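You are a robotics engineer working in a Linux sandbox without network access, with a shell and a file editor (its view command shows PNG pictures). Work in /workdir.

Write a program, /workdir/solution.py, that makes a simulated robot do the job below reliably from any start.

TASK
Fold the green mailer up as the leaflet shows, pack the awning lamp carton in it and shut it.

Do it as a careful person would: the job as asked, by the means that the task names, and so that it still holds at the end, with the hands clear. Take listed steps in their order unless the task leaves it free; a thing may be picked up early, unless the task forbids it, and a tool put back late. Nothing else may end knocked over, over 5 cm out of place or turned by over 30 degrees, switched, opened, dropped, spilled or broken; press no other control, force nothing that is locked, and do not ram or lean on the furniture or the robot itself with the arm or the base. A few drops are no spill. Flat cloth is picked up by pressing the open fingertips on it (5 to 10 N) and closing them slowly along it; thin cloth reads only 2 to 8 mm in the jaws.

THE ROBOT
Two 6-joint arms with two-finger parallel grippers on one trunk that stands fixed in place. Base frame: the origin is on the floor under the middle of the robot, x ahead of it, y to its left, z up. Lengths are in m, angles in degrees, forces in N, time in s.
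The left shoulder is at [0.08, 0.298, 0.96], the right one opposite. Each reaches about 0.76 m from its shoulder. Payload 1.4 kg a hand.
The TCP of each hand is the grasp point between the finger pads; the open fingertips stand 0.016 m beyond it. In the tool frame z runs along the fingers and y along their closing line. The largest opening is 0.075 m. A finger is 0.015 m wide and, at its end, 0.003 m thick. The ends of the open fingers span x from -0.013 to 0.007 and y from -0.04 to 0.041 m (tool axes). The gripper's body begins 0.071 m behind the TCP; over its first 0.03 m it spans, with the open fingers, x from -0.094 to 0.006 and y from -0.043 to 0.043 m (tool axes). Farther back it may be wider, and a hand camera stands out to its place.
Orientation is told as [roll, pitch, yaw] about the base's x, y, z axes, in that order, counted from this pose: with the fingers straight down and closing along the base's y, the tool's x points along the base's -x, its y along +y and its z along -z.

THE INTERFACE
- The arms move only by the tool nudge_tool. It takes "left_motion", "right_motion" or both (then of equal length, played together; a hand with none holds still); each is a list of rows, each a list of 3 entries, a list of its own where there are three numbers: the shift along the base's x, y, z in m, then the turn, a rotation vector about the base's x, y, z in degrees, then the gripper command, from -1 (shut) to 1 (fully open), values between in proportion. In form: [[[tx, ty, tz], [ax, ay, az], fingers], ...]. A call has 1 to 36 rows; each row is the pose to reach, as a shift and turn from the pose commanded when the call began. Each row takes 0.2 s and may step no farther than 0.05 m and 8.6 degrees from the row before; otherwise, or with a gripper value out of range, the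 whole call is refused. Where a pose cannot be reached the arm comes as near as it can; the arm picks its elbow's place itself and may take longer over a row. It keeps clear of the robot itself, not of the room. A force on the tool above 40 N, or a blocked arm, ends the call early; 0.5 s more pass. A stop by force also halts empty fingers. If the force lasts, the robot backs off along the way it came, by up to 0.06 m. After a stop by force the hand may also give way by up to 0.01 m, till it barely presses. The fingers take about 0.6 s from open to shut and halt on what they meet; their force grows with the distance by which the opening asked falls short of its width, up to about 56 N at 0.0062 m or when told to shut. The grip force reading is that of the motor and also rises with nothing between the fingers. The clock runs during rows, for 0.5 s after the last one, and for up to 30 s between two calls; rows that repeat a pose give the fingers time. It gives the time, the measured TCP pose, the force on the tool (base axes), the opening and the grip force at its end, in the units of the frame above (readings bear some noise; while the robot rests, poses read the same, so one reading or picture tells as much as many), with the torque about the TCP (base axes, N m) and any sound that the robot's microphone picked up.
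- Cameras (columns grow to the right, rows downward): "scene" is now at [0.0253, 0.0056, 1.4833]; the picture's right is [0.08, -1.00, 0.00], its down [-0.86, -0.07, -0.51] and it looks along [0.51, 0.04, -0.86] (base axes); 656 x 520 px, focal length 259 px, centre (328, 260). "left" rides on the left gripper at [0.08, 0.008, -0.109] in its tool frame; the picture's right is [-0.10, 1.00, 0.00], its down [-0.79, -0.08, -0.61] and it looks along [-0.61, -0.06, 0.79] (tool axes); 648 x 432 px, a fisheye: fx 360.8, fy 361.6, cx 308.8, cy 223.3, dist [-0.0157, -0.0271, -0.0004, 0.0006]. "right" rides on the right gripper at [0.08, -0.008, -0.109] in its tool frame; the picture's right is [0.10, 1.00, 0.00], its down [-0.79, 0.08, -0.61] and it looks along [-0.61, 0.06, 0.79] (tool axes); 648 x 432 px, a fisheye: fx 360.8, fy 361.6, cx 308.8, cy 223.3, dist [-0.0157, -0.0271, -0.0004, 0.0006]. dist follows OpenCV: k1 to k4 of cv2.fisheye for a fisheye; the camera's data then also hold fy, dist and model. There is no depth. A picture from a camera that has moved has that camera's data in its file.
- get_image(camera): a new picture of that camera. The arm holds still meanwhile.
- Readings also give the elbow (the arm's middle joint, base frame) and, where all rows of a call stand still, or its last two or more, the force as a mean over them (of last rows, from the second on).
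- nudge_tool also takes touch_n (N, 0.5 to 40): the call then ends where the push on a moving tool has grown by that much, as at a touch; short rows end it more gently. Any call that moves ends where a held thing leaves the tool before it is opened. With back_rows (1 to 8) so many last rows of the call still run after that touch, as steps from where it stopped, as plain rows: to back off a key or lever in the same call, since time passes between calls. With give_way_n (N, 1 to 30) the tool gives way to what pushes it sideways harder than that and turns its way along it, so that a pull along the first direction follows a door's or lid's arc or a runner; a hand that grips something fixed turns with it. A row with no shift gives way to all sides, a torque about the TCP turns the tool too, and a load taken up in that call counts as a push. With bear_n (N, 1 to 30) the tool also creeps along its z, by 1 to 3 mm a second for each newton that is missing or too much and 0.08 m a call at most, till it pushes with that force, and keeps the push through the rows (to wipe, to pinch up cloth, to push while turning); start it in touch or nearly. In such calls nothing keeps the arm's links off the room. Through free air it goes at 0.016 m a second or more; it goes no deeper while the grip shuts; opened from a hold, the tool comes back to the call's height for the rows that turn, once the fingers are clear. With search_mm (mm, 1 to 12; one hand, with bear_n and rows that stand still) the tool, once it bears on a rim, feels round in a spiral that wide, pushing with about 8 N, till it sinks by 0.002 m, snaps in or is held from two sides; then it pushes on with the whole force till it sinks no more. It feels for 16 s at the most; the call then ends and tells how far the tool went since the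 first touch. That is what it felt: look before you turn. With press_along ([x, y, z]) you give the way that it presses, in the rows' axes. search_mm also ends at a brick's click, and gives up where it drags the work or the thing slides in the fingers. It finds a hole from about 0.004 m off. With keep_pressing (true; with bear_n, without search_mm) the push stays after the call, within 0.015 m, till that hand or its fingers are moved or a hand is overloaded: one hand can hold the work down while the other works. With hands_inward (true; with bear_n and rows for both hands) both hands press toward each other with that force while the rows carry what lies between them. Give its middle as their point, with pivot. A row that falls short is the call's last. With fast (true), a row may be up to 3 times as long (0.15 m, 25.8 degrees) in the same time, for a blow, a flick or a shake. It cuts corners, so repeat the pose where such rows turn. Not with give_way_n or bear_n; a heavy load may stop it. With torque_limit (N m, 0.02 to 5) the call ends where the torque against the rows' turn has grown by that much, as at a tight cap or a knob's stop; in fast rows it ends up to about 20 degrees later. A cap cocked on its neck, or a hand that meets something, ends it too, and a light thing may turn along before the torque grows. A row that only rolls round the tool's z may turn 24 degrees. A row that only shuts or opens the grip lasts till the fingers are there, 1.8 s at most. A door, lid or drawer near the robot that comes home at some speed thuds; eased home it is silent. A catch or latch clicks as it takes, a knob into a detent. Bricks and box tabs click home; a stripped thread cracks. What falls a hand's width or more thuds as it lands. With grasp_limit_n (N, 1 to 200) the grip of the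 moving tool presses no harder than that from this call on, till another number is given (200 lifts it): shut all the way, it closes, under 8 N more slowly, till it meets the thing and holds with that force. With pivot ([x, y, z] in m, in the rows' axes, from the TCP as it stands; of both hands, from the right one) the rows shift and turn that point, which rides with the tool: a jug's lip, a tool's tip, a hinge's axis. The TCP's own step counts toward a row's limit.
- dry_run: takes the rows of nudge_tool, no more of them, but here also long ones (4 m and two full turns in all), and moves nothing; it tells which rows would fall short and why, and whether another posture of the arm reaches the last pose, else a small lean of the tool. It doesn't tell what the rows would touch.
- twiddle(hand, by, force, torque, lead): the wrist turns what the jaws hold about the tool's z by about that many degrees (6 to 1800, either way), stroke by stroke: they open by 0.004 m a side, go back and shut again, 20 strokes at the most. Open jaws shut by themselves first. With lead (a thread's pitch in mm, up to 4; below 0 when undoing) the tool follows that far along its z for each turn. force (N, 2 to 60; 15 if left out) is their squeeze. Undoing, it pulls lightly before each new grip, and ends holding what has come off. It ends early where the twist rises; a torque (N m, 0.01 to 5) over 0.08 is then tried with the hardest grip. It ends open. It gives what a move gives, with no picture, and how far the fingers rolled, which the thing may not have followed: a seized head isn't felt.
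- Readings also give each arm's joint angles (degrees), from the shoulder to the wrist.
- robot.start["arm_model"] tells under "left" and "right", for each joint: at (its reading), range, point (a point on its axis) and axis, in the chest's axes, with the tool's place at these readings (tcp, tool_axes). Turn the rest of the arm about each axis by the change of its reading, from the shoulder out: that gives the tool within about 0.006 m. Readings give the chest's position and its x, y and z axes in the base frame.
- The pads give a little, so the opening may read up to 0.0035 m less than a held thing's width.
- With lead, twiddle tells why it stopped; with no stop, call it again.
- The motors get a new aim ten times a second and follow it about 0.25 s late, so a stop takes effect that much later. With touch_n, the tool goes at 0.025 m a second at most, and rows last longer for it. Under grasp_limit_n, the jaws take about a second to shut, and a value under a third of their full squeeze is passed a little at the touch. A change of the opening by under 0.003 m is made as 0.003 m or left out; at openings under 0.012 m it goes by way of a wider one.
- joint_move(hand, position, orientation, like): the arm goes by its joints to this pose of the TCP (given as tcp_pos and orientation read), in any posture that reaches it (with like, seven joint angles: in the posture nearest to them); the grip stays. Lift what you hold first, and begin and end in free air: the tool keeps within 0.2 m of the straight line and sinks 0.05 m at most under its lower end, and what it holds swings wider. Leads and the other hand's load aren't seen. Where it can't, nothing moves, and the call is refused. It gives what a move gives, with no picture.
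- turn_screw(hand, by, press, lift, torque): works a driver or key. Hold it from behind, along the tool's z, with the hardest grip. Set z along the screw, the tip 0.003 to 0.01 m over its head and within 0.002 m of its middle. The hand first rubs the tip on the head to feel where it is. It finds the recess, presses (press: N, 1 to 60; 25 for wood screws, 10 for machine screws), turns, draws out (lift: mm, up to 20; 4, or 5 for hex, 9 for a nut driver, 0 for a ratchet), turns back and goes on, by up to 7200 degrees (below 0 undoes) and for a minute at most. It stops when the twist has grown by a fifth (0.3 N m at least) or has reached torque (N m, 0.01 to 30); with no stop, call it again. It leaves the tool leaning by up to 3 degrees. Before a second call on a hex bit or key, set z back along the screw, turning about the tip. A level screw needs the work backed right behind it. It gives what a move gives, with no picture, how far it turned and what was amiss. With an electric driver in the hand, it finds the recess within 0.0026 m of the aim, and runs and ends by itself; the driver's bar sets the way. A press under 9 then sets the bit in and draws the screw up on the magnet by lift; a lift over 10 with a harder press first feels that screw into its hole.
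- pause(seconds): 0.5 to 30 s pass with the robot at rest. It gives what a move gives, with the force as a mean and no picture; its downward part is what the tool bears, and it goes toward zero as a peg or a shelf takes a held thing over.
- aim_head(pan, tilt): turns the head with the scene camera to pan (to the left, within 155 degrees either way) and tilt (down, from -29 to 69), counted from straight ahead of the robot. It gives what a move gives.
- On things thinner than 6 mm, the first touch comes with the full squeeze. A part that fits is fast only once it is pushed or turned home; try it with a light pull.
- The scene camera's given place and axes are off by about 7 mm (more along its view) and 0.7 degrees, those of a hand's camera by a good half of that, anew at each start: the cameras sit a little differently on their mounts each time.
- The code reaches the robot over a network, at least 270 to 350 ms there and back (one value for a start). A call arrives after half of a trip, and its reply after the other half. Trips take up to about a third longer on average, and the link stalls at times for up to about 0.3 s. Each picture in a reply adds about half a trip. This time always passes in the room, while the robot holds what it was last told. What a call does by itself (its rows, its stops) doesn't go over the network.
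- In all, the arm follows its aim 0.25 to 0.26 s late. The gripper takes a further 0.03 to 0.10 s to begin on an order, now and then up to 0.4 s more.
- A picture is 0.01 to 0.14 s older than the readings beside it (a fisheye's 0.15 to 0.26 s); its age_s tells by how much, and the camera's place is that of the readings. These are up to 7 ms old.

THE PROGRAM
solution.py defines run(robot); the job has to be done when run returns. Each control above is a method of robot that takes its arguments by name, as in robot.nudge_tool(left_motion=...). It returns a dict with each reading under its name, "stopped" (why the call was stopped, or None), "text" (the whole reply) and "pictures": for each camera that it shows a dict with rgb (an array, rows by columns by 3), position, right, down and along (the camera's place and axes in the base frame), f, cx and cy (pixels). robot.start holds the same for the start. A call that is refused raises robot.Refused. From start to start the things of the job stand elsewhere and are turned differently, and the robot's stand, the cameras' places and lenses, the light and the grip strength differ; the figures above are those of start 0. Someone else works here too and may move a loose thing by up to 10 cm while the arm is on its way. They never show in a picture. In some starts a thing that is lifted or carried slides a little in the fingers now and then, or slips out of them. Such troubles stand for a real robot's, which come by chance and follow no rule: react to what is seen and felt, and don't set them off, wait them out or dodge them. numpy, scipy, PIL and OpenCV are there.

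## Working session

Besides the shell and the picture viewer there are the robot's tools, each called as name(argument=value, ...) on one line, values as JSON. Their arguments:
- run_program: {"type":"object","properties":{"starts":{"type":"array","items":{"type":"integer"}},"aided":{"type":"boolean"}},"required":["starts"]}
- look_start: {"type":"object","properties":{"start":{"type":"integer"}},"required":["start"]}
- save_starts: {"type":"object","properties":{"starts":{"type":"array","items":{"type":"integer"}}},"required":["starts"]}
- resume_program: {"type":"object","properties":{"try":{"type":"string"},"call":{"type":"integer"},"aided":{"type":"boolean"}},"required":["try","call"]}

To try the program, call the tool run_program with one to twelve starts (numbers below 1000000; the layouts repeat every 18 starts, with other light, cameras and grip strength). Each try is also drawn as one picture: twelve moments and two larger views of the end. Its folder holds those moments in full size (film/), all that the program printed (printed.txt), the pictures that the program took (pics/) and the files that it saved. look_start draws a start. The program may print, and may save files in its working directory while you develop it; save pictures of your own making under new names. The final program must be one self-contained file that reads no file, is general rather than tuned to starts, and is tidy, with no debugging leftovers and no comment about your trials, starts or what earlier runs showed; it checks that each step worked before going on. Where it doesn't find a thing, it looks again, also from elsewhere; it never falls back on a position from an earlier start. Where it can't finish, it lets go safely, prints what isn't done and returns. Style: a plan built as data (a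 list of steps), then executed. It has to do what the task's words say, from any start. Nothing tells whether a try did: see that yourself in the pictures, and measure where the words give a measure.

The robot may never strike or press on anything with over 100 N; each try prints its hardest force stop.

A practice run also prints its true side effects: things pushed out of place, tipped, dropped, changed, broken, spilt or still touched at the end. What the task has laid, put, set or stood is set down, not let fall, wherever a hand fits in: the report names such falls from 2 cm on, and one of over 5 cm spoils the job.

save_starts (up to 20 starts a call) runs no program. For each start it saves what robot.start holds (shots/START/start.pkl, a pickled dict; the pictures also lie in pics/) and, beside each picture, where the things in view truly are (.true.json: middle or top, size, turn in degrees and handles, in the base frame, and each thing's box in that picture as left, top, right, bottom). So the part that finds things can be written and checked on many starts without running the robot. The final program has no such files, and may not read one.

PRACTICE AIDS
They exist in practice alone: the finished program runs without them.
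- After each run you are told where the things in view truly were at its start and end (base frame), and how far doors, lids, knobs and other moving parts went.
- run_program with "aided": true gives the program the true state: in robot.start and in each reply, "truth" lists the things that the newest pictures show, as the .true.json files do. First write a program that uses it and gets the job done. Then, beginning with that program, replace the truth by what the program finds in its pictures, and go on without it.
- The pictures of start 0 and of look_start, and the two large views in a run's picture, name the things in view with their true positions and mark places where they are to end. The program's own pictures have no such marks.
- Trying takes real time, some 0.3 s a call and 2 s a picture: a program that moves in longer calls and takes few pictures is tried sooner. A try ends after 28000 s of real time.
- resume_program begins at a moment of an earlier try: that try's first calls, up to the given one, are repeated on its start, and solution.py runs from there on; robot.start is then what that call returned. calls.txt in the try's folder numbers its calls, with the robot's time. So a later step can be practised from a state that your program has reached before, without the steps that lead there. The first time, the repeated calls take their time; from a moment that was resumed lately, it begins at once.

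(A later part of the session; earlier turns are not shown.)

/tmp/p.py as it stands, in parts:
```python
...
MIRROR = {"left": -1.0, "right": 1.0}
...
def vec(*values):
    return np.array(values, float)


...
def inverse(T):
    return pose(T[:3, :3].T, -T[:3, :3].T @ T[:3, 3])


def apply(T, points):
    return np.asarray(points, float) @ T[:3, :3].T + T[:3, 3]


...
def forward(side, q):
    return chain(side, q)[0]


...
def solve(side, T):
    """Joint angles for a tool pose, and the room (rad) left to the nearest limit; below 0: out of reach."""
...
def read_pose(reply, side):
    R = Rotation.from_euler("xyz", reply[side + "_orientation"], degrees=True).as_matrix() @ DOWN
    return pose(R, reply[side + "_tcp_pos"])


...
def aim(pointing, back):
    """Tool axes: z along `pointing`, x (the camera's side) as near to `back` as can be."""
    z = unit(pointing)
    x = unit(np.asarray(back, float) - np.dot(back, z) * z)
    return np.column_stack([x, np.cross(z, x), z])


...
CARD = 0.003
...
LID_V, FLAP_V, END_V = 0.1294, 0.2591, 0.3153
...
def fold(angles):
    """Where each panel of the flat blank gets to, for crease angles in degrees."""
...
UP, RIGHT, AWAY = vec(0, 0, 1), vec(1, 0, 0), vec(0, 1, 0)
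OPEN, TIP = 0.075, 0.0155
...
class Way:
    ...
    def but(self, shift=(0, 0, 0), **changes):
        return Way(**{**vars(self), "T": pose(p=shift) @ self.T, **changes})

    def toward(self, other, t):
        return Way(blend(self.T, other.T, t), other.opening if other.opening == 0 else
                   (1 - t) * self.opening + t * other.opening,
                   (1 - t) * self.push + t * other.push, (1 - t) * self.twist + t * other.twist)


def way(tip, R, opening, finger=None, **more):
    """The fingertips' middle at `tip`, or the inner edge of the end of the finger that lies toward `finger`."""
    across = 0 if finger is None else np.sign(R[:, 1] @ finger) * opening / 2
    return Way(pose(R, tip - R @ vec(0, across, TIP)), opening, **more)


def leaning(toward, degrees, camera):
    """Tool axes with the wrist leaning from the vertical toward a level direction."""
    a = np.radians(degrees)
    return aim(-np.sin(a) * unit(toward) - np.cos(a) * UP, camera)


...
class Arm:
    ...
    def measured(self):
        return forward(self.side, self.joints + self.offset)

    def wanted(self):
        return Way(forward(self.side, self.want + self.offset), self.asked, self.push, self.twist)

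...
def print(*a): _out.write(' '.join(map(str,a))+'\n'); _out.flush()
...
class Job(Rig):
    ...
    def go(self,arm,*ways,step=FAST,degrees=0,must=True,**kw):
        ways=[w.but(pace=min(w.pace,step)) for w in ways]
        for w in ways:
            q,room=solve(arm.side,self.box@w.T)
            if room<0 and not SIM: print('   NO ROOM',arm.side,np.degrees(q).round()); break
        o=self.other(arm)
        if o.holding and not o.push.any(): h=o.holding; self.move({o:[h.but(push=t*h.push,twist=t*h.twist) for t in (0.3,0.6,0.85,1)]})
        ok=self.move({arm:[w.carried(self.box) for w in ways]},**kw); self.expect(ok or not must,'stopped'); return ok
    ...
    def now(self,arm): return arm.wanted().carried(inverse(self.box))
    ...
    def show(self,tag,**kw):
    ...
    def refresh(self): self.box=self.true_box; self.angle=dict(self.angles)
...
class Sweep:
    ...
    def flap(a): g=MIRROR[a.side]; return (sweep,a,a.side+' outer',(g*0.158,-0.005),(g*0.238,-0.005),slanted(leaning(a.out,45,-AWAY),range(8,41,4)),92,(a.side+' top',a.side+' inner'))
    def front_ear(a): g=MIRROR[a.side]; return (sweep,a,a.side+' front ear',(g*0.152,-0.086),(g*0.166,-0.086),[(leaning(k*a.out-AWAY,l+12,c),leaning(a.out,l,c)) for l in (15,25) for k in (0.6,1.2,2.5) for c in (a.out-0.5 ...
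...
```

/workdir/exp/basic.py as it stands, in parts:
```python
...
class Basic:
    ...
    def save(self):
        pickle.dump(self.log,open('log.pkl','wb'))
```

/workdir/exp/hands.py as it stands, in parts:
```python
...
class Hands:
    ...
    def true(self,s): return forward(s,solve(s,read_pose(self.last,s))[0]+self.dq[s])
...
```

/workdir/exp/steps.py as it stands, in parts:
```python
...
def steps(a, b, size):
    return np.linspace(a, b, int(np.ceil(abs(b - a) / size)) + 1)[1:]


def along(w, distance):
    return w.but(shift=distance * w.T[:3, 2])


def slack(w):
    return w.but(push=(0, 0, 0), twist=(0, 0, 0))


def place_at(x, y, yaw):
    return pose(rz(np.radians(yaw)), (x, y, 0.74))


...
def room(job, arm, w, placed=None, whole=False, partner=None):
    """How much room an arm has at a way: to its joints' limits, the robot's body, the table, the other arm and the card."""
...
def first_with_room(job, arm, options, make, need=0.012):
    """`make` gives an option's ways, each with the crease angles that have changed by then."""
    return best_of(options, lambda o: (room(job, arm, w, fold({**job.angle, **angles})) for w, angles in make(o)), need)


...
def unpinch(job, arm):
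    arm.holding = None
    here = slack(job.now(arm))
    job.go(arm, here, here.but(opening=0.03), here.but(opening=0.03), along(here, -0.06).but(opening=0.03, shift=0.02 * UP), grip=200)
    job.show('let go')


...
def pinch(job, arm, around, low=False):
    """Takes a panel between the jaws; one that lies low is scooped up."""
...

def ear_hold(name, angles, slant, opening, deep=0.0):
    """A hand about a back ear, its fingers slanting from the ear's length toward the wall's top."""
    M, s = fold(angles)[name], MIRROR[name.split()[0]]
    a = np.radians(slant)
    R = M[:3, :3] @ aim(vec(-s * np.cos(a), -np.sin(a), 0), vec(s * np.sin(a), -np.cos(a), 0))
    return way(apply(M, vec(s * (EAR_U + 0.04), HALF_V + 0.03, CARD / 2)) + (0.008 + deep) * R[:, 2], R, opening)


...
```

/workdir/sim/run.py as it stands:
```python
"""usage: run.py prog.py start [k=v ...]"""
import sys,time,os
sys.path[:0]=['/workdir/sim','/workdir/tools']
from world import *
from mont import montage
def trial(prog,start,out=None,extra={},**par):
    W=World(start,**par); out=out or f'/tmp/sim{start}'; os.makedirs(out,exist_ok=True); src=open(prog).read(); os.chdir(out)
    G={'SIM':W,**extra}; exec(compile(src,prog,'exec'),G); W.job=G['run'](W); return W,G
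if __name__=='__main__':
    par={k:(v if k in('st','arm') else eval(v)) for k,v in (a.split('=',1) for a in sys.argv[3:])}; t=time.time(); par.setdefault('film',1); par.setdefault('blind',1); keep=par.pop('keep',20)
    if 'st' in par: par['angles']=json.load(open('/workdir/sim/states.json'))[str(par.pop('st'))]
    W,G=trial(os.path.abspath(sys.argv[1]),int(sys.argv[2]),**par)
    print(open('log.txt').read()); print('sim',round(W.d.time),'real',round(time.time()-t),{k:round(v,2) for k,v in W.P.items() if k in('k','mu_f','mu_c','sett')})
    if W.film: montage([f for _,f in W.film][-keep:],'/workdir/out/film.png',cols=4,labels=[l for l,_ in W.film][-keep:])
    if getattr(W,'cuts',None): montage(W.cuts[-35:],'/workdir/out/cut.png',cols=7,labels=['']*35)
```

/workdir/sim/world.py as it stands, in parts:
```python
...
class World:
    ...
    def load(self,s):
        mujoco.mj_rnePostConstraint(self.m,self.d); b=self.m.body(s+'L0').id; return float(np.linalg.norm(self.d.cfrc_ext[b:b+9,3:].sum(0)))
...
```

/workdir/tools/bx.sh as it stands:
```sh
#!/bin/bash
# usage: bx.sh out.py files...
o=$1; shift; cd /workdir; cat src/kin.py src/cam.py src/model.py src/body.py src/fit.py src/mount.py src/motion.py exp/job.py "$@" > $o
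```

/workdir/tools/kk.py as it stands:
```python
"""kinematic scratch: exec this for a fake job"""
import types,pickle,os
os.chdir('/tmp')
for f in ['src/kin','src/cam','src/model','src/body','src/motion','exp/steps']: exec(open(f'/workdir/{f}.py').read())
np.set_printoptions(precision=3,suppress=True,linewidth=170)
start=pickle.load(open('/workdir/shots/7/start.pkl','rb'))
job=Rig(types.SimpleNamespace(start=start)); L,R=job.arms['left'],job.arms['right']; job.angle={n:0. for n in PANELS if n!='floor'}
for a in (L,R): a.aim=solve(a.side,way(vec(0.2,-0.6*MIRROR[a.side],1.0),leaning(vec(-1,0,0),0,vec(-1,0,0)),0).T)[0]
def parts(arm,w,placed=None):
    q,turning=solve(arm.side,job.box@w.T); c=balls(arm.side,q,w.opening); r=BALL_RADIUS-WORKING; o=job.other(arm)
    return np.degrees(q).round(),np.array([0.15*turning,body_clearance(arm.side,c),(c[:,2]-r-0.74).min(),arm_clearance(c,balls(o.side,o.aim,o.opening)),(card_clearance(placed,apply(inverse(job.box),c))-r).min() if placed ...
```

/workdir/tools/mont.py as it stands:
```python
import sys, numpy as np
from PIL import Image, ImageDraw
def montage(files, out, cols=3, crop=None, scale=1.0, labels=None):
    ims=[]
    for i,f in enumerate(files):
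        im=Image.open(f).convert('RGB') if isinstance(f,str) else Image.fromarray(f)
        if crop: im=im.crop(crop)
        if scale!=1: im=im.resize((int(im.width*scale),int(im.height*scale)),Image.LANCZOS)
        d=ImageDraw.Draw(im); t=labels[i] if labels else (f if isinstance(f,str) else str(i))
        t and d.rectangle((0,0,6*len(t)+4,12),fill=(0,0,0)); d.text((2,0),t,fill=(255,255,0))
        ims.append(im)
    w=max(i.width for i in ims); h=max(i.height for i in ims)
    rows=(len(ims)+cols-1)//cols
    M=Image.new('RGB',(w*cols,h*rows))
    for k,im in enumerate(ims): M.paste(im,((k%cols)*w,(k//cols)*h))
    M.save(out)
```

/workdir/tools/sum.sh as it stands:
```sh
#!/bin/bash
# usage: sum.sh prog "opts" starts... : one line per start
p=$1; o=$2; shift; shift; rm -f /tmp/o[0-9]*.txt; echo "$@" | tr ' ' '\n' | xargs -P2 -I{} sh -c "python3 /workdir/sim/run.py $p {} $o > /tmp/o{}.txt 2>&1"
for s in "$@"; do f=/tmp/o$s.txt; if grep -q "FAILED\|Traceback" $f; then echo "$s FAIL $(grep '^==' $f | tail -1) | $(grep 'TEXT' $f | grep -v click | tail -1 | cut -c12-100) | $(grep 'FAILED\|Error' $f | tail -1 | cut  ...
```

```bash
cd /workdir; cat > /tmp/k2.py <<'E'
SIM=None
exec(open('/workdir/tools/kk.py').read())
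L_=pickle.load(open('/workdir/runs/033_start25/log.pkl','rb'))['log']
for e in L_:
    r=e['r']
    if e['call'] in (144,145,146,147,148,150,179,180,181,183):
        s='right' if e['call']<170 else 'left'
        m=[t for t in r.get('truth',[]) if t['name']=='green mailer']
        print(e['call'],{k:v for k,v in e['angles'].items() if k in('front',s+' front ear',s+' outer',s+' top',s+' inner')},m and (m[0]['centre'],m[0]['tilt']))
        if 'left_opening' in r:
            q=solve(s,read_pose(r,s))[0]; f=lambda q:(apply(inverse(e['box'])@forward(s,q+e['offset'][s]),vec(0,0,TIP))*1e3).round()
            print('     tip',f(q),'want',f(e['want'][s]),np.degrees(e['want'][s]-q).round(1),r[s+'_wrist_force'])
e=[e for e in L_ if e['call']==181][0]
for t in e['r']['truth']:
    if 'ear' in t['name'] or 'outer' in t['name'] or 'front' in t['name']: print({k:v for k,v in t.items() if k not in('box',)})
E
python3 /tmp/k2.py
```

```text
144 {'front': 83.2, 'right front ear': -0.6, 'right outer': 0.0, 'right top': -0.1, 'right inner': 11.5} ([0.423, 0.163, 0.741], 0)
145 {'front': 83.2, 'right front ear': -0.6, 'right outer': 0.0, 'right top': -0.1, 'right inner': 11.5} ([0.423, 0.163, 0.741], 0)
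     tip [  48. -113.  131.] want [  46. -113.  136.] [ 0.2 -0.4 -0.2 -0.1  0.1 -0.1] [0.6, -0.8, -2.2]
146 {'front': 83.2, 'right front ear': -0.6, 'right outer': 0.0, 'right top': -0.1, 'right inner': 11.5} ([0.423, 0.163, 0.741], 0)
     tip [164. -96.  64.] want [161. -94.  70.] [ 0.  -0.8  0.2 -0.7 -0.1 -0.2] [2.1, 3.2, -1.7]
147 {'front': 83.2, 'right front ear': -0.6, 'right outer': 0.0, 'right top': -0.1, 'right inner': 11.5} ([0.423, 0.163, 0.741], 0)
148 {'front': 90.3, 'right front ear': 8.8, 'right outer': 0.0, 'right top': -0.1, 'right inner': 11.5} ([0.423, 0.163, 0.741], 0)
     tip [152. -66.  22.] want [153. -65.  21.] [-0.1  0.3 -0.3  0.1  0.7  0.4] [-5.7, -2.6, 1.1]
150 {'front': 105.0, 'right front ear': 15.7, 'right outer': -2.7, 'right top': 2.2, 'right inner': 11.5} ([0.424, 0.163, 0.743], 1)
     tip [151. -55.  22.] want [137. -34.  25.] [-0.1  1.1 -0.9 -5.2  0.8  0.2] [-10.0, -8.7, 5.1]
179 {'front': 77.9, 'left front ear': -0.6, 'left outer': 0.3, 'left top': 1.1, 'left inner': 15.5} ([0.427, 0.161, 0.741], 0)
     tip [-162.  -95.   68.] want [-161.  -94.   69.] [-0.1  0.2 -0.2 -0.1  0.1 -0.2] [3.1, 2.3, -0.6]
180 {'front': 77.9, 'left front ear': -0.6, 'left outer': 0.3, 'left top': 1.1, 'left inner': 15.5} ([0.427, 0.161, 0.741], 0)
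181 {'front': 87.3, 'left front ear': 6.8, 'left outer': 0.3, 'left top': 1.1, 'left inner': 15.5} ([0.427, 0.161, 0.741], 0)
     tip [-154.  -70.   21.] want [-154.  -67.   21.] [-0.1  0.2 -0.2 -0.3  0.1 -0.1] [-4.0, -1.9, 1.0]
183 {'front': 102.6, 'left front ear': 16.9, 'left outer': -2.2, 'left top': 1.7, 'left inner': 15.5} ([0.427, 0.161, 0.742], 1)
     tip [-147.  -58.   20.] want [-141.  -37.   28.] [-0.8  0.  -1.  -3.   0.6  0.5] [-7.8, 2.9, 2.6]
{'name': 'green mailer left front ear', 'centre': [0.354, 0.292, 0.772], 'handles': [[0.356, 0.316, 0.768]], 'moves': 'turns', 'axis': [0.05, 0.0, -1.0], 'pivot': [0.353, 0.262, 0.774], 'now': 6.8, 'shut_open': [90.0, 0.0]}
{'name': 'green mailer left outer wall', 'centre': [0.418, 0.301, 0.742], 'moves': 'turns', 'axis': [1.0, 0.06, 0.0], 'pivot': [0.42, 0.269, 0.741], 'now': 0.3, 'shut_open': [90.0, 0.0]}
{'name': 'green mailer front wall', 'centre': [0.36, 0.157, 0.773], 'moves': 'turns', 'axis': [-0.06, 1.0, 0.0], 'pivot': [0.361, 0.157, 0.741], 'now': 87.3, 'shut_open': [90.0, 0.0]}
{'name': 'green mailer right outer wall', 'centre': [0.436, 0.022, 0.741], 'moves': 'turns', 'axis': [-1.0, -0.06, 0.0], 'pivot': [0.434, 0.053, 0.741], 'now': 0.0, 'shut_open': [90.0, 0.0]}
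{'name': 'green mailer right back ear', 'centre': [0.506, 0.062, 0.784], 'handles': [[0.488, 0.062, 0.801]], 'moves': 'turns', 'axis': [-0.79, -0.05, -0.61], 'pivot': [0.526, 0.062, 0.761], 'now': 92.3, 'shut_open': [90.0, 0.0]}
{'name': 'green mailer right front ear', 'centre': [0.371, 0.023, 0.772], 'handles': [[0.375, -0.002, 0.768]], 'moves': 'turns', 'axis': [-0.05, 0.0, 1.0], 'pivot': [0.366, 0.052, 0.774], 'now': 4.9, 'shut_open': [90.0, 0.0]}
{'name': 'green mailer left back ear', 'centre': [0.493, 0.27, 0.784], 'handles': [[0.474, 0.268, 0.801]], 'moves': 'turns', 'axis': [0.79, 0.05, 0.61], 'pivot': [0.512, 0.272, 0.761], 'now': 91.0, 'shut_open': [90.0, 0.0]}
```

```bash
cd /workdir; python3 - <<'E'
from PIL import Image
a=Image.open('runs/033_start25/pics/180_right.png'); b=Image.open('runs/033_start25/pics/213_left.png')
W=Image.new('RGB',(1296,432)); W.paste(a,(0,0)); W.paste(b,(648,0)); W.save('out/v.png')
E
```

```text
(no output)
```

View /workdir/out/v.png

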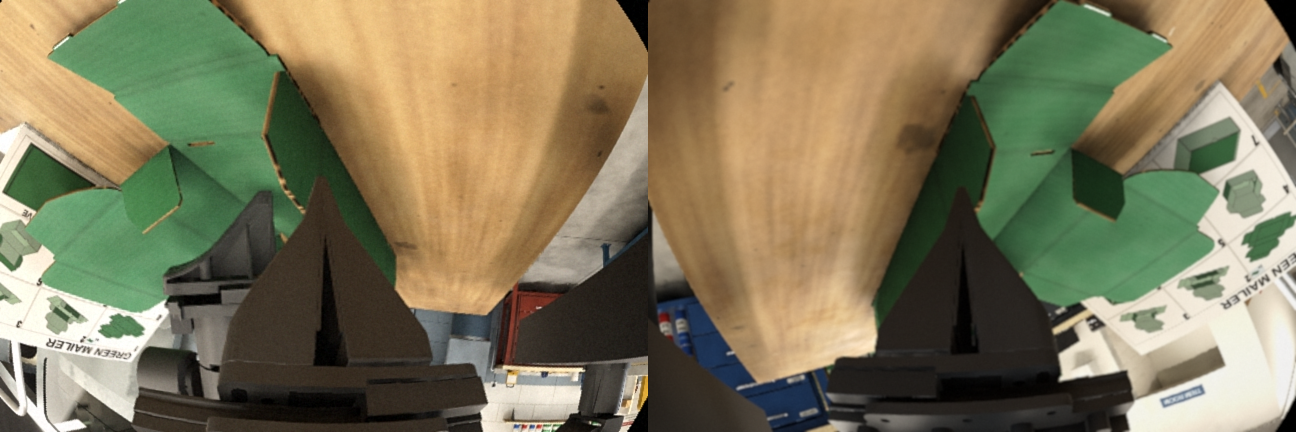

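```bash
cd /workdir
python3 - <<'E'
p='exp/steps.py'; s=open(p).read()
s=s.replace('''def ear_hold(''','''def hold_front(job, arm, angle=78):
    """Pinches the front wall, which would give way when its ears are pushed, and presses it on the table."""
    job.refresh()

    def at(option, angle, opening=0):
        u, a, camera = option[0], np.radians(option[1]), option[2] * arm.out
        M = fold({"front": angle})["front"]
        return way(apply(M, u * arm.out + vec(0, 0.023 - LID_V, CARD / 2)), M[:3, :3] @ aim(np.cos(a) * AWAY - np.sin(a) * arm.out, camera), opening)

    option = first_with_room(job, arm, [(u, a, c) for a in (32, 24, 40, 16) for u in (0.05, 0.035) for c in (-1, 1)], lambda o: [
        (along(at(o, job.angle["front"], 0.036), d), {}) for d in (0, -0.07)] + [(at(o, angle).but(push=-8 * UP), {})])
    print('   front hold', option)
    pinch(job, arm, at(option, job.angle["front"]))
    job.go(arm, *[at(option, angle).but(push=-f * UP) for f in (0, 2, 4, 6, 8)])
    arm.holding = arm.wanted()
    job.show('holds')


def ear_hold(''')
open(p,'w').write(s)
p='exp/m6.py'; s=open(p).read()
import re
s=re.sub(r"    def front_ear\(a\).*\n","    def front_ear(a): g=MIRROR[a.side]; return (sweep,a,a.side+' front ear',(g*0.15,-0.095),(g*0.166,-0.095),[(leaning(k*a.out-AWAY,l,c),leaning(a.out,l,c)) for l in (20,30) for k in (2.5,1.2) for c in (a.out-0.5*AWAY,a.out,a.out-AWAY)],168)\n",s)
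s=re.sub(r"      front_ear\(R\),flap\(R\).*\n","      (stand_by,L),(hold_front,R),front_ear(L),flap(L),(unpinch,R),(stand_by,R),(hold_front,L),front_ear(R),flap(R),(unpinch,L),  #19..28\n",s)
s=s.replace("#26..27","#29..30")
open(p,'w').write(s)
E
tools/bx.sh /tmp/p.py exp/steps.py exp/m6.py;  tools/sum.sh /tmp/p.py "film=0 err=0.001 st=f place=[.42,.19,-90] range=[18,36]" 2 4 15 16;  grep -v look /tmp/o2.txt | sed -n '/== 19/,/== 29/p' | cut -c1-170
```

```text
2 FAIL == 29 raise_back left  | left hand out of reach, approached as far as the arm can: rows 4 (left: out of reach [  4 | [72] FAILED stopped 189s @572,271,-43 tilt(36, 41) l[-86,-21,121]w37 r[86,-352,154]w0 front=91 back=63 lid=13 
4 ok clicks=2  sim 240 r
15 ok clicks=2  sim 239 r
16 ok clicks=2  sim 240 r
== 19 stand_by left 
== 20 hold_front right 
   option 1 of 16 0.029
   front hold (0.05, 32, 1)
[30] pinched 87s @424,189,-89 l[-240,-44,146]w75 r[51,-71,42]w2 lid=-3
[31] holds 89s @424,188,-90 l[-240,-48,146]w75 r[51,-75,40]w2 front=78
== 21 sweep left left front ear
[35] started 98s @422,187,-90 l[-156,-82,27]w0 r[51,-75,40]w2 LFE=14
[36] stage 100s @422,187,-90 l[-141,-41,35]w0 r[51,-75,40]w2 LFE=63
      to 63 short -0.1 model 0.9 gain 1.0 missing -0.0 dq [-1.  1. -1.  1. -0. -1.] [-10.8, 0.6, 0.7]
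[37] stage 102s @422,187,-90 l[-111,-30,38]w0 r[51,-75,40]w2 LFE=98
      to 98 short -1.1 model 1.2 gain 1.0 missing -0.3 dq [-1.  1. -1.  1. -0. -1.] [-10.5, 1.8, 0.5]
[38] stage 104s @422,187,-90 l[-79,-40,35]w0 r[51,-75,40]w2 LFE=135
      to 133 short -2.0 model 1.5 gain 0.95 missing -0.4 dq [-1. -1.  1. -0.  0. -1.] [10.9, 4.0, -0.7]
[39] stage 106s @421,186,-90 l[-65,-56,32]w0 r[50,-75,40]w2 LFE=164
      to 168 short 0.7 model 1.9 gain 0.88 missing 0.1 dq [-1. -1.  1.  1.  1. -2.] [11.7, 3.6, -0.3]
[39] swept 106s @421,186,-90 l[-65,-56,32]w0 r[50,-75,40]w2 
[40] left 109s @421,186,-90 l[-143,-32,134]w0 r[50,-75,40]w2 LFE=92
== 22 sweep left left outer
[43] started 118s @420,185,-90 l[-220,-5,42]w0 r[50,-74,40]w2 LO=9 LT=6 LI=25
[44] stage 120s @420,185,-90 l[-166,-5,90]w0 r[50,-75,40]w2 LO=37 LT=18 LI=34
      to 57 short -0.9 model 0.8 gain 1.0 missing -0.2 dq [-1. -1.  1. -1.  1. -1.] [10.2, 10.7, 0.5]
[45] stage 122s @420,185,-90 l[-101,-4,71]w0 r[51,-74,40]w2 back=32 LFE=97 LBE=108 LO=56 LT=63 LI=50
      to 92 short -9.5 model 2.4 gain 0.97 missing -3.2 dq [-1.  2.  2. -3. -1.  0.] [2.5, 5.8, 10.0]
[45] swept 122s @420,185,-90 l[-101,-4,71]w0 r[51,-74,40]w2 
[46] left 125s @420,183,-90 l[-230,-12,153]w0 r[50,-74,40]w2 back=36 LFE=92 LBE=95 LO=26 LT=33 LI=26
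== 23 unpinch right 
[47] let go 127s @420,183,-90 l[-230,-12,153]w0 r[77,-80,111]w30 
== 24 stand_by right 
== 25 hold_front left 
   option 1 of 16 0.012
   front hold (0.05, 32, 1)
   travel spare 0.0 [np.float64(0.002), np.float64(0.035)]
[52] pinched 141s @422,183,-90 l[-51,-74,40]w2 r[237,-42,153]w75 LO=24
[53] holds 143s @422,183,-89 l[-52,-74,39]w2 r[237,-43,153]w75 
== 26 sweep right right front ear
[57] started 152s @416,183,-89 l[-52,-73,37]w2 r[154,-78,28]w0 RFE=18
[58] stage 154s @414,183,-89 l[-52,-73,36]w2 r[140,-36,37]w0 RFE=64
      to 63 short -2.7 model 0.9 gain 1.0 missing -0.4 dq [-0.  1. -1.  0. -1. -1.] [-12.0, -8.5, -0.1]
[59] stage 156s @412,184,-89 l[-52,-72,35]w2 r[112,-21,38]w0 RFE=95
      to 98 short -2.8 model 1.2 gain 0.95 missing -0.5 dq [ 1.  1. -1.  1. -1.  1.] [-11.6, -13.0, -0.7]
[60] stage 158s @410,184,-89 l[-52,-72,35]w2 r[82,-29,33]w0 RFE=126
      to 133 short -1.3 model 1.5 gain 0.86 missing -0.2 dq [ 1.  1. -1.  1. -2.  1.] [-11.8, -15.2, -1.3]
[61] stage 160s @404,183,-89 l[-52,-71,34]w2 r[67,-43,27]w0 front=82 RFE=149
      to 168 short -0.2 model 1.9 gain 0.82 missing -0.0 dq [ 1.  0.  1. -0. -2.  1.] [11.4, 8.2, 3.1]
[61] swept 160s @404,183,-89 l[-52,-71,34]w2 r[67,-43,27]w0 
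[62] left 163s @402,183,-88 l[-53,-71,32]w2 r[144,-18,133]w0 RFE=83
== 27 sweep right right outer
[65] started 171s @398,185,-88 l[-53,-70,30]w2 r[223,-3,42]w0 LBE=92 RO=9 RT=6 RI=22
[66] stage 173s @398,186,-88 l[-54,-70,29]w2 r[170,-2,92]w0 RO=38 RT=18 RI=31
      to 57 short -1.9 model 0.8 gain 1.0 missing -0.4 dq [ 1. -1. -1.  1.  1.  1.] [-2.7, -3.1, -4.8]
[67] stage 176s @398,187,-88 l[-54,-70,28]w2 r[105,-2,69]w0 RFE=89 RBE=107 RO=48 RT=64 RI=54
      to 92 short -9.0 model 2.4 gain 0.96 missing -3.0 dq [ 0.  3.  0. -1.  2.  0.] [-4.2, -5.5, 8.5]
[67] swept 176s @398,187,-88 l[-54,-70,28]w2 r[105,-2,69]w0 
[68] left 179s @398,187,-88 l[-54,-70,28]w2 r[233,-11,154]w0 RFE=83 RBE=96 RO=23 RT=33 RI=28
== 28 unpinch left 
[69] let go 181s @404,187,-88 tilt(22, 25) l[-80,-63,111]w30 r[233,-15,154]w0 
== 29 raise_back left 
```

```bash
cd /workdir; python3 sim/run.py /tmp/p.py 2 film=1 keep=8 err=0.001 st=f "place=[.42,.19,-90]" "range=[18,29]" contacts=1 | grep -v look | sed -n '/== 25/,$p' | grep -v "   to " | cut -c1-200
```

```text
== 25 hold_front left 
   option 1 of 16 0.012
   front hold (0.05, 32, 1)
   travel spare 0.0 [np.float64(0.002), np.float64(0.035)]
[52] pinched 141s @422,183,-90 l[-51,-74,40]w2 r[237,-42,153]w75 LO=24
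       front|L1:54.0 front|L4:53.7 front|L2:3.5 front|L5:2.7 floor|table:1.6
[53] holds 143s @422,183,-89 l[-52,-74,39]w2 r[237,-43,153]w75 
       front|L1:53.0 front|L4:53.0 floor|table:9.6 front|L5:3.6 front|L2:3.1 R outer|table:0.6
== 26 sweep right right front ear
[57] started 152s @416,183,-89 l[-52,-73,37]w2 r[154,-78,28]w0 RFE=18
       front|L1:52.4 front|L4:52.0 floor|table:12.1 front|L2:3.9 front|L5:3.8 R outer|table:1.2 R front ear|R4:0.8
[58] stage 154s @414,183,-89 l[-52,-73,36]w2 r[140,-36,37]w0 RFE=64
       front|L1:39.9 front|L4:33.7 front|L5:23.8 floor|table:22.3 front|L2:10.5 R outer|table:1.6 R front ear|R1:1.2
[59] stage 156s @412,184,-89 l[-52,-72,35]w2 r[112,-21,38]w0 RFE=95
       front|L1:52.5 front|L4:52.1 floor|table:6.9 front|L5:3.8 front|L2:3.5 R front ear|R4:0.7 R outer|table:0.5
[60] stage 158s @410,184,-89 l[-52,-72,35]w2 r[82,-29,33]w0 RFE=126
       front|L1:38.6 front|L5:27.8 front|L4:26.8 front|L2:10.7 floor|table:7.5 R front ear|R4:2.0 R outer|table:1.5
[61] stage 160s @404,183,-89 l[-52,-71,34]w2 r[67,-43,27]w0 front=82 RFE=149
       front|L5:38.0 front|L1:37.0 front|L4:17.0 front|L2:9.6 floor|table:7.2 R front ear|R4:1.8 R outer|table:1.3
[61] swept 160s @404,183,-89 l[-52,-71,34]w2 r[67,-43,27]w0 
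       front|L5:38.0 front|L1:37.0 front|L4:17.0 front|L2:9.6 floor|table:7.2 R front ear|R4:1.8 R outer|table:1.3
[62] left 163s @402,183,-88 l[-53,-71,32]w2 r[144,-18,133]w0 RFE=83
       front|L4:52.1 front|L1:50.2 front|L2:6.0 front|L5:3.7 floor|table:2.7 R outer|table:0.4
== 27 sweep right right outer
[65] started 171s @398,185,-88 l[-53,-70,30]w2 r[223,-3,42]w0 LBE=92 RO=9 RT=6 RI=22
       front|L1:56.5 front|L4:54.1 front|L2:6.0 front|L5:2.9 floor|table:0.9
[66] stage 173s @398,186,-88 l[-54,-70,29]w2 r[170,-2,92]w0 RO=38 RT=18 RI=31
       front|L1:55.0 front|L4:53.6 front|L2:6.6 front|L5:2.9 floor|table:1.6 R inner|R4:0.4
[67] stage 176s @398,187,-88 l[-54,-70,28]w2 r[105,-2,69]w0 RFE=89 RBE=107 RO=48 RT=64 RI=54
       front|L4:40.9 front|L1:40.0 front|L2:15.7 front|L5:15.4 floor|table:7.5 R inner|R1:5.1 R front ear|R inner:3.4
[67] swept 176s @398,187,-88 l[-54,-70,28]w2 r[105,-2,69]w0 
       front|L4:40.9 front|L1:40.0 front|L2:15.7 front|L5:15.4 floor|table:7.5 R inner|R1:5.1 R front ear|R inner:3.4
[68] left 179s @398,187,-88 l[-54,-70,28]w2 r[233,-11,154]w0 RFE=83 RBE=96 RO=23 RT=33 RI=28
       front|L4:49.9 front|L1:49.7 front|L5:6.2 front|L2:6.1 floor|table:1.8
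== 28 unpinch left 
[69] let go 181s @404,187,-88 tilt(22, 25) l[-80,-63,111]w30 r[233,-15,154]w0 
       back|table:0.7

sim 181 real 34 {'k': 0.93, 'mu_f': 0.52, 'mu_c': 0.49, 'sett': 0.58}
```

View /workdir/out/film.png

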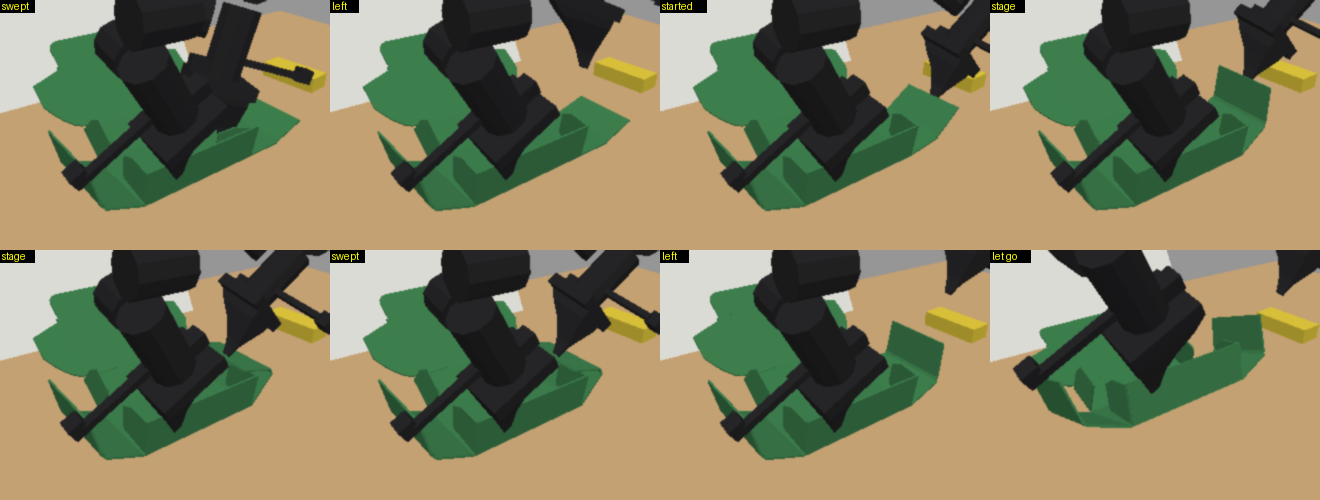

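```bash
cd /workdir; python3 - <<'E'
p='exp/steps.py'; s=open(p).read()
s=s.replace("for f in (0, 2, 4, 6, 8)])","for f in (0, 2, 4, 5)])").replace("[(at(o, angle).but(push=-8 * UP), {})]","[(at(o, angle).but(push=-5 * UP), {})]")
s=s.replace('''    here = slack(job.now(arm))
    job.go(arm, here, here.but(opening=0.03)''','''    held = job.now(arm)
    here = slack(held).but(T=inverse(job.box) @ arm.measured())
    job.go(arm, held.toward(here, 0.5), here.but(push=-UP), here.but(opening=0.03)''')
open(p,'w').write(s)
p='exp/m6.py'; s=open(p).read()
import re
s=re.sub(r"      \(stand_by,L\),\(hold_front,R\).*\n.*\n","      (stand_by,R),(let_go,L),(hold_front,L),front_ear(R),flap(R),(stand_by,R),(unpinch,L),(stand_by,L),(hold_front,R),front_ear(L),flap(L),  #19..29\n      (raise_back,L,True),(unpinch,R),(roll,R,True),  #30..32\n",s)
open(p,'w').write(s)
E
tools/bx.sh /tmp/p.py exp/steps.py exp/m6.py;  tools/sum.sh /tmp/p.py "film=0 err=0.001 st=f place=[.42,.19,-90] range=[18,38]" 2 4 15 16 5 11 | cut -c1-250
```

```text
2 ok clicks=2  sim 246 r
4 ok clicks=2  sim 248 r
15 ok clicks=2  sim 249 r
16 ok clicks=1  sim 248 r
5 ok clicks=2  sim 247 r
11 ok clicks=2  sim 247 r
```

```bash
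cd /workdir; tools/bx.sh solution.py exp/steps.py exp/m6.py exp/state119.py; echo "PICS=('scene',); RANGE=(18,38)" >> solution.py
cat > tools/bg.sh <<'E'
#!/bin/bash
# usage: bg.sh "opts" starts... : own-sim batch in the background -> /tmp/batch.txt, logs /tmp/b/
cp /tmp/p.py /tmp/pb.py; o=$1; shift; rm -rf /tmp/b; mkdir -p /tmp/b
(/workdir/tools/sum.sh /tmp/pb.py "film=0 $o" "$@" > /tmp/batch.txt 2>&1; cp /tmp/o[0-9]*.txt /tmp/b/) > /dev/null 2>&1 &
E
chmod +x tools/bg.sh; tools/bg.sh "err=0.001 st=f place=[.42,.19,-90] range=[18,38]" 0 3 6 7 8 9 10 12 13 14 17 18 20 21 22 23 24 25 26 27 28 29 30 31
```

```text
(no output)
```

resume_program(try="027_start25", call=119, aided=true)

```text
start 25: the program ran to its end; ended at 498 s after 107 calls; force stops 0; side effects: spare mailer left back ear is still touched; spare mailer right side is still touched; spare mailer right inner is still touched; spare mailer left front ear is still touched; picture: runs/034_start25/film.png
truly, at the start (base frame, m): green mailer middle [0.347, 0.2, 0.741], turned -88.0 degrees; awning lamp carton middle [0.774, -0.127, 0.756], turned -43.0 degrees; green mailer inside top [0.351, 0.2, 0.743], turned -88.0 degrees; green mailer front wall middle [0.249, 0.196, 0.741], turned to 0.0 degrees (shut 90.0, open 0.0); green mailer left outer wall middle [0.341, 0.34, 0.741], turned to 0.0 degrees (shut 90.0, open 0.0); green mailer left front ear middle [0.245, 0.33, 0.741], turned to -0.0 degrees (shut 90.0, open 0.0); green mailer back wall middle [0.445, 0.204, 0.741], turned to -0.0 degrees (shut 90.0, open 0.0); green mailer left wall top middle [0.34, 0.375, 0.741], turned to 0.0 degrees (shut 90.0, open 0.0); green mailer left back ear middle [0.438, 0.339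, 0.741], turned to 0.0 degrees (shut 90.0, open 0.0); green mailer left inner wall middle [0.338, 0.409, 0.741], turned to 0.0 degrees (shut 90.0, open 0.0); green mailer right outer wall middle [0.353, 0.06, 0.741], turned to 0.0 degrees (shut 90.0, open 0.0); green mailer right front ear middle [0.256, 0.061, 0.741], turned to -0.0 degrees (shut 90.0, open 0.0); green mailer right back ear middle [0.449, 0.069, 0.741], turned to 0.0 degrees (shut 90.0, open 0.0); green mailer right wall top middle [0.355, 0.025, 0.741], turned to 0.0 degrees (shut 90.0, open 0.0); green mailer lid middle [0.541, 0.208, 0.741], turned to -0.0 degrees (shut 90.0, open 0.0); green mailer left lid wing middle [0.538, 0.329, 0.741], turned to 0.0 degrees (shut 90.0, open 0.0)
truly, at the end (base frame, m): green mailer middle [0.433, 0.168, 0.741], turned -87.0 degrees; awning lamp carton middle [0.774, -0.127, 0.756], turned -43.0 degrees; green mailer inside top [0.437, 0.169, 0.743], turned -87.0 degrees; green mailer right wall top middle [0.439, 0.064, 0.807], turned to 51.7 degrees (shut 90.0, open 0.0); green mailer left back ear middle [0.464, 0.276, 0.772], turned to 88.6 degrees (shut 90.0, open 0.0); green mailer right inner wall middle [0.439, 0.068, 0.778], turned to 125.1 degrees (shut 90.0, open 0.0); green mailer right outer wall middle [0.439, 0.061, 0.773], turned to 90.5 degrees (shut 90.0, open 0.0); green mailer left outer wall middle [0.426, 0.298, 0.765], turned to 48.0 degrees (shut 90.0, open 0.0); green mailer right front ear middle [0.398, 0.061, 0.776], turned to 90.0 degrees (shut 90.0, open 0.0); green mailer right back ear middle [0.476, 0.066, 0.772], turned to 90.1 degrees (shut 90.0, open 0.0); green mailer left wall top middle [0.425, 0.321, 0.791], turned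 to 1.4 degrees (shut 90.0, open 0.0); green mailer left front ear middle [0.386, 0.269, 0.776], turned to 93.4 degrees (shut 90.0, open 0.0); green mailer left inner wall middle [0.424, 0.336, 0.822], turned to 15.7 degrees (shut 90.0, open 0.0); green mailer right lid wing middle [0.507, 0.052, 0.871], turned to 0.3 degrees (shut 90.0, open 0.0); green mailer left lid wing middle [0.493, 0.293, 0.871], turned to 0.1 degrees (shut 90.0, open 0.0); green mailer back wall middle [0.5, 0.172, 0.773], turned to 90.1 degrees (shut 90.0, open 0.0)
truly, parts that move: green mailer front wall turns from 90 (shut) to 0 (open) degrees: 0 at the start, 0 to 139.9 on the way, 78.8 at the end; green mailer left outer wall turns from 90 (shut) to 0 (open) degrees: 0 at the start, 0 to 98.6 on the way, 48 at the end; green mailer left front ear turns from 90 (shut) to 0 (open) degrees: -0 at the start, -10.5 to 172 on the way, 93.4 at the end; green mailer back wall turns from 90 (shut) to 0 (open) degrees: -0 at the start, -0 to 90.2 on the way, 90.1 at the end; green mailer left wall top turns from 90 (shut) to 0 (open) degrees: 0 at the start, 0 to 10.8 on the way, 1.4 at the end; green mailer left back ear turns from 90 (shut) to 0 (open) degrees: 0 at the start, 0 to 102.4 on the way, 88.6 at the end; green mailer left inner wall turns from 90 (shut) to 0 (open) degrees: 0 at the start, 0 to 29.8 on the way, 15.7 at the end; green mailer right outer wall turns from 90 (shut) to 0 (open) degrees: 0 at the start, 0 to 97.5 on the way, 90.5 at the end
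```

```bash
cd /workdir; grep -v "look\|option" runs/034_start25/log.txt | sed -n '/== 19/,$p' | cut -c1-170 | grep -v "^      to"; grep -c ok /tmp/batch.txt; grep -v "ok clicks=2" /tmp/batch.txt | cut -c1-230
```

```text
== 19 stand_by right 
== 20 let_go left 
== 21 hold_front left 
   front hold (0.05, 32, 1)
[151] pinched 352s @427,163,-88 l[-50,-74,40]w3 r[241,-42,147]w75 
[153] holds 354s @427,163,-88 l[-51,-78,39]w3 r[241,-42,147]w75 front=78
== 22 sweep right right front ear
[158] started 363s @428,164,-87 l[-52,-77,39]w3 r[152,-87,31]w0 RFE=8
[159] stage 366s @431,167,-86 l[-51,-78,40]w3 r[139,-60,41]w0 RFE=58
[160] stage 368s @431,168,-86 l[-50,-78,40]w3 r[111,-42,43]w0 RFE=103
[161] stage 370s @431,168,-86 l[-50,-78,40]w3 r[79,-50,40]w0 RFE=143
[162] stage 372s @431,168,-86 l[-50,-78,40]w3 r[64,-62,36]w0 RFE=172
[163] swept 372s @431,168,-86 l[-50,-78,40]w3 r[64,-62,36]w0 
[165] left 376s @431,168,-86 l[-50,-79,40]w3 r[144,-41,131]w0 RFE=93
== 23 sweep right right outer
[169] started 386s @431,167,-86 l[-51,-79,39]w3 r[231,-11,33]w0 RO=4 RT=5 RI=20
[170] stage 388s @431,168,-86 l[-50,-79,39]w3 r[176,-7,87]w0 RO=37 RT=11 RI=28
[171] stage 390s @431,168,-86 l[-50,-79,39]w3 r[175,-7,88]w0 
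[172] stage 392s @431,168,-86 l[-50,-79,39]w3 r[102,-5,73]w0 RFE=126 RBE=100 RO=96 RT=2 RI=14
[173] swept 392s @431,168,-86 l[-50,-79,39]w3 r[102,-5,73]w0 RFE=135
[175] left 396s @431,167,-86 l[-51,-79,39]w3 r[231,-8,152]w0 RFE=93 RBE=93 RO=48
== 24 stand_by right 
== 25 unpinch left 
[178] let go 402s @431,167,-86 l[-82,-75,116]w30 r[240,-39,146]w75 
== 26 stand_by left 
== 27 hold_front right 
   front hold (0.035, 24, 1)
[184] pinched 417s @432,168,-86 l[-239,-44,150]w75 r[37,-77,43]w3 
[186] holds 419s @432,170,-86 l[-237,-44,150]w75 r[38,-77,41]w3 
== 28 sweep left left front ear
[191] started 427s @432,169,-86 l[-158,-88,28]w0 r[37,-77,41]w3 LFE=15
[192] stage 430s @433,169,-86 l[-142,-51,37]w0 r[37,-78,41]w3 LFE=58
[193] stage 432s @433,169,-86 l[-108,-35,39]w0 r[37,-78,41]w3 LFE=98
[194] stage 434s @433,169,-86 l[-78,-41,37]w0 r[36,-78,41]w3 LFE=130
[195] stage 436s @433,169,-86 l[-65,-62,27]w0 r[36,-78,41]w3 LFE=172
[196] swept 436s @433,169,-86 l[-65,-62,27]w0 r[36,-78,41]w3 
[198] left 440s @433,169,-86 l[-142,-33,133]w0 r[36,-78,41]w3 LFE=93
== 29 sweep left left outer
[202] started 449s @433,169,-86 l[-228,-9,36]w0 r[36,-78,41]w3 LO=6 LT=6 LI=22
[203] stage 451s @433,169,-86 l[-172,-8,84]w0 r[36,-78,41]w3 LO=39 LT=11 LI=30
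[204] stage 454s @433,169,-86 l[-102,-9,70]w0 r[36,-78,41]w3 LFE=138 LBE=101 LO=97 LT=2 LI=16
[205] swept 454s @433,169,-86 l[-102,-9,70]w0 r[36,-78,41]w3 LFE=149
[207] left 458s @433,169,-86 l[-231,-10,151]w0 r[36,-78,41]w3 LFE=93 LBE=92 LO=48
== 30 raise_back left 
   stroke (90, 88, 40)
[211] pinched 467s @433,168,-87 l[-105,64,44]w2 r[37,-77,41]w3 
[213] stands 472s @433,168,-87 l[-110,30,29]w2 r[37,-77,41]w3 back=90 LBE=88
== 31 unpinch right 
[215] let go 474s @433,168,-87 l[-110,30,29]w2 r[58,-88,120]w29 
== 32 roll right 
[219] over 488s @433,168,-87 l[-110,30,29]w2 r[80,-5,73]w57 RBE=97 RO=91 RT=44 RI=34
[221] half 491s @433,168,-87 l[-110,30,29]w2 r[83,-4,51]w42 RT=50 RI=73
[223] squeezed 494s @433,168,-87 l[-110,31,29]w2 r[92,-2,46]w26 RBE=93 RT=38 RI=108
[225] hard 497s @433,168,-87 l[-110,31,29]w2 r[97,-2,47]w15 RFE=90 RT=47 RI=117
[226] FAILED roll 497s @433,168,-87 l[-110,31,29]w2 r[97,-2,47]w15 
real 1031
20
9 FAIL == 30 raise_back left  | stopped in row 5 (left): 43 N, lag 0.006 front|R2:51 L back ear|L4:49 floor|table:43 L ba | [76] FAILED stopped 194s @408,184,-90 tilt(1, 3) l[-104,54,43]w2 r[52,-71,31]w2 back=50
12 FAIL == 18 raise_front right  | right hand out of reach, approached as far as the arm can: rows 3 (the arm would meet the | [19] FAILED stopped 37s @425,188,-89 l[24,13,6]w0 r[27,-126,8]w0 front=17 back=37
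18 FAIL == 27 hold_front right  | right hand out of reach, approached as far as the arm can: rows 2 (the arm would meet the | [58] FAILED pinch 150s @433,194,-89 l[-237,-38,152]w75 r[65,-47,48]w0 
24 FAIL == 32 roll right  |  | [81] FAILED roll 214s @405,211,-93 l[-102,33,26]w2 r[84,-9,50]w59 
```

```bash
cd /workdir
cat > /tmp/k1.py <<'E'
SIM=None
exec(open('/workdir/tools/kk.py').read())
job.angle.update({n:90 for n in job.angle if n not in('lid','flap') and 'wing' not in n})
job.box=place_at(.43,.17,-90)
def at(a,lid,phi,g,cam,u=0.066):
    an={**job.angle,'lid':lid,'flap':phi}; M=fold(an)['flap']; g=np.radians(g); d=-np.cos(g)*AWAY-np.sin(g)*a.out
    return way(apply(M,u*a.out+vec(0,0.292,CARD/2)),M[:3,:3]@aim(d,cam*np.cross(d,UP)),0.0),an
for a in (R,L):
 for g in (0,20,40,55,70,85):
  for cam in (1,-1):
    row=[]
    for lid,phi in ((0,0),(25,5),(10,40),(-5,80),(-30,120),(-30,135),(-15,135),(0,135)):
        w,an=at(a,lid,phi,g,cam); row.append(room(job,a,w,fold(an)))
    print(a.side,g,cam,(np.array(row)*1e3).round().astype(int))
E
python3 /tmp/k1.py; python3 - <<'E'
import json
for i in range(18):
    T={}
    for c in ['scene','left','right']:
        for t in json.load(open(f'/workdir/shots/{i}/pics/000_{c}.true.json'))['things']: T[t['name']]=t
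    c=T['awning lamp carton']; m=T['green mailer']; b=T.get('drill bit')
    print(i,m['centre'][:2],m['yaw'],'carton',c['centre'],c['yaw'],c.get('size'),'bit',b and (b['centre'][:2],b['yaw']),[k for k in T if 'mailer' not in k and k not in('awning lamp carton','drill bit')])
E
```

```text
right 0 1 [-151  -54  -39  -17   30  -21  -78 -107]
right 0 -1 [-228  -55  -35  -14  -13   -1  -29  -64]
right 20 1 [-76 -29  -6   7  29 -14 -64 -99]
right 20 -1 [-149   11    5   -1   31    4  -43  -70]
right 40 1 [-24 -17   9  29  24   2 -42 -78]
right 40 -1 [-72  32  32  32  32  -1 -42 -72]
right 55 1 [-38 -18  11  21   5  -1 -16 -51]
right 55 -1 [ 14  31  31  31  31   4 -33 -62]
right 70 1 [-72 -32   5   3   3  -3  -3 -11]
right 70 -1 [ 29  29  29  29  26   8 -11 -38]
right 85 1 [-137  -66  -18   -1   -3   -8   -8   -8]
right 85 -1 [ 29  29  29  29   7  -6  -6 -31]
left 0 1 [ -18   23   23   23  -14  -87 -144 -182]
left 0 -1 [  -7   30   30   30  -24  -95 -152 -189]
left 20 1 [  -4   31   31   31  -24  -95 -150 -186]
left 20 -1 [   5   29   29   29  -10  -79 -138 -180]
left 40 1 [  -4   32   32   32  -16  -88 -147 -188]
left 40 -1 [   5   29   29   29   15  -56 -121 -172]
left 55 1 [ -16   22   28   29   -1  -80 -147 -195]
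left 55 -1 [  -6   29   26   16    5  -44 -117 -174]
left 70 1 [ -56  -61  -73  -41  -18 -113 -193 -243]
left 70 -1 [ -38   16    1  -19  -21  -78 -156 -276]
left 85 1 [-156 -122  -91 -101 -133 -147 -139 -130]
left 85 -1 [-123  -79 -107 -164 -193 -212 -227 -198]
0 [0.394, 0.272] -82.0 carton [0.582, -0.269, 0.756] -59.0 [0.13, 0.052, 0.032] bit ([0.515, -0.16], -7.0) []
1 [0.399, -0.088] -133.0 carton [0.488, -0.597, 0.756] 157.0 [0.13, 0.052, 0.032] bit ([0.322, -0.407], -52.0) []
2 [0.342, 0.139] -78.0 carton [0.614, -0.012, 0.756] 179.0 [0.13, 0.052, 0.032] bit None []
3 [0.388, 0.231] -101.0 carton [0.63, -0.025, 0.756] -13.0 [0.13, 0.052, 0.032] bit ([0.515, -0.16], -7.0) []
4 [0.422, 0.079] -110.0 carton [0.738, -0.245, 0.756] -81.0 [0.13, 0.052, 0.032] bit None []
5 [0.271, 0.166] -77.0 carton [0.522, -0.092, 0.756] 15.0 [0.13, 0.052, 0.032] bit None []
6 [0.261, 0.07] -108.0 carton [0.536, -0.078, 0.759] -94.0 [0.13, 0.052, 0.032] bit ([0.415, -0.21], -7.0) []
7 [0.347, 0.2] -88.0 carton [0.774, -0.127, 0.756] -43.0 [0.13, 0.052, 0.032] bit None []
8 [0.274, 0.272] -112.0 carton [0.669, -0.167, 0.756] 47.0 [0.13, 0.052, 0.032] bit ([0.415, -0.06], -7.0) []
9 [0.292, 0.256] -86.0 carton [0.645, -0.24, 0.756] -47.0 [0.13, 0.052, 0.032] bit None []
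10 [0.277, 0.268] -63.0 carton [0.519, 0.036, 0.756] 37.0 [0.13, 0.052, 0.032] bit None []
11 [0.288, 0.057] -103.0 carton [0.482, -0.116, 0.759] -83.0 [0.13, 0.052, 0.032] bit None []
12 [0.322, 0.23] -70.0 carton [0.543, 0.039, 0.756] -152.0 [0.13, 0.052, 0.032] bit None []
13 [0.307, 0.184] -85.0 carton [0.704, -0.133, 0.756] 59.0 [0.13, 0.052, 0.032] bit None []
14 [0.248, 0.164] -89.0 carton [0.602, -0.141, 0.756] 173.0 [0.13, 0.052, 0.032] bit None []
15 [0.406, 0.09] -52.0 carton [0.728, -0.151, 0.756] 116.0 [0.13, 0.052, 0.032] bit None []
16 [0.32, 0.164] -64.0 carton [0.633, -0.252, 0.756] -169.0 [0.13, 0.052, 0.032] bit None []
17 [0.394, 0.292] -61.0 carton [0.653, -0.022, 0.756] 143.0 [0.13, 0.052, 0.032] bit None []
```

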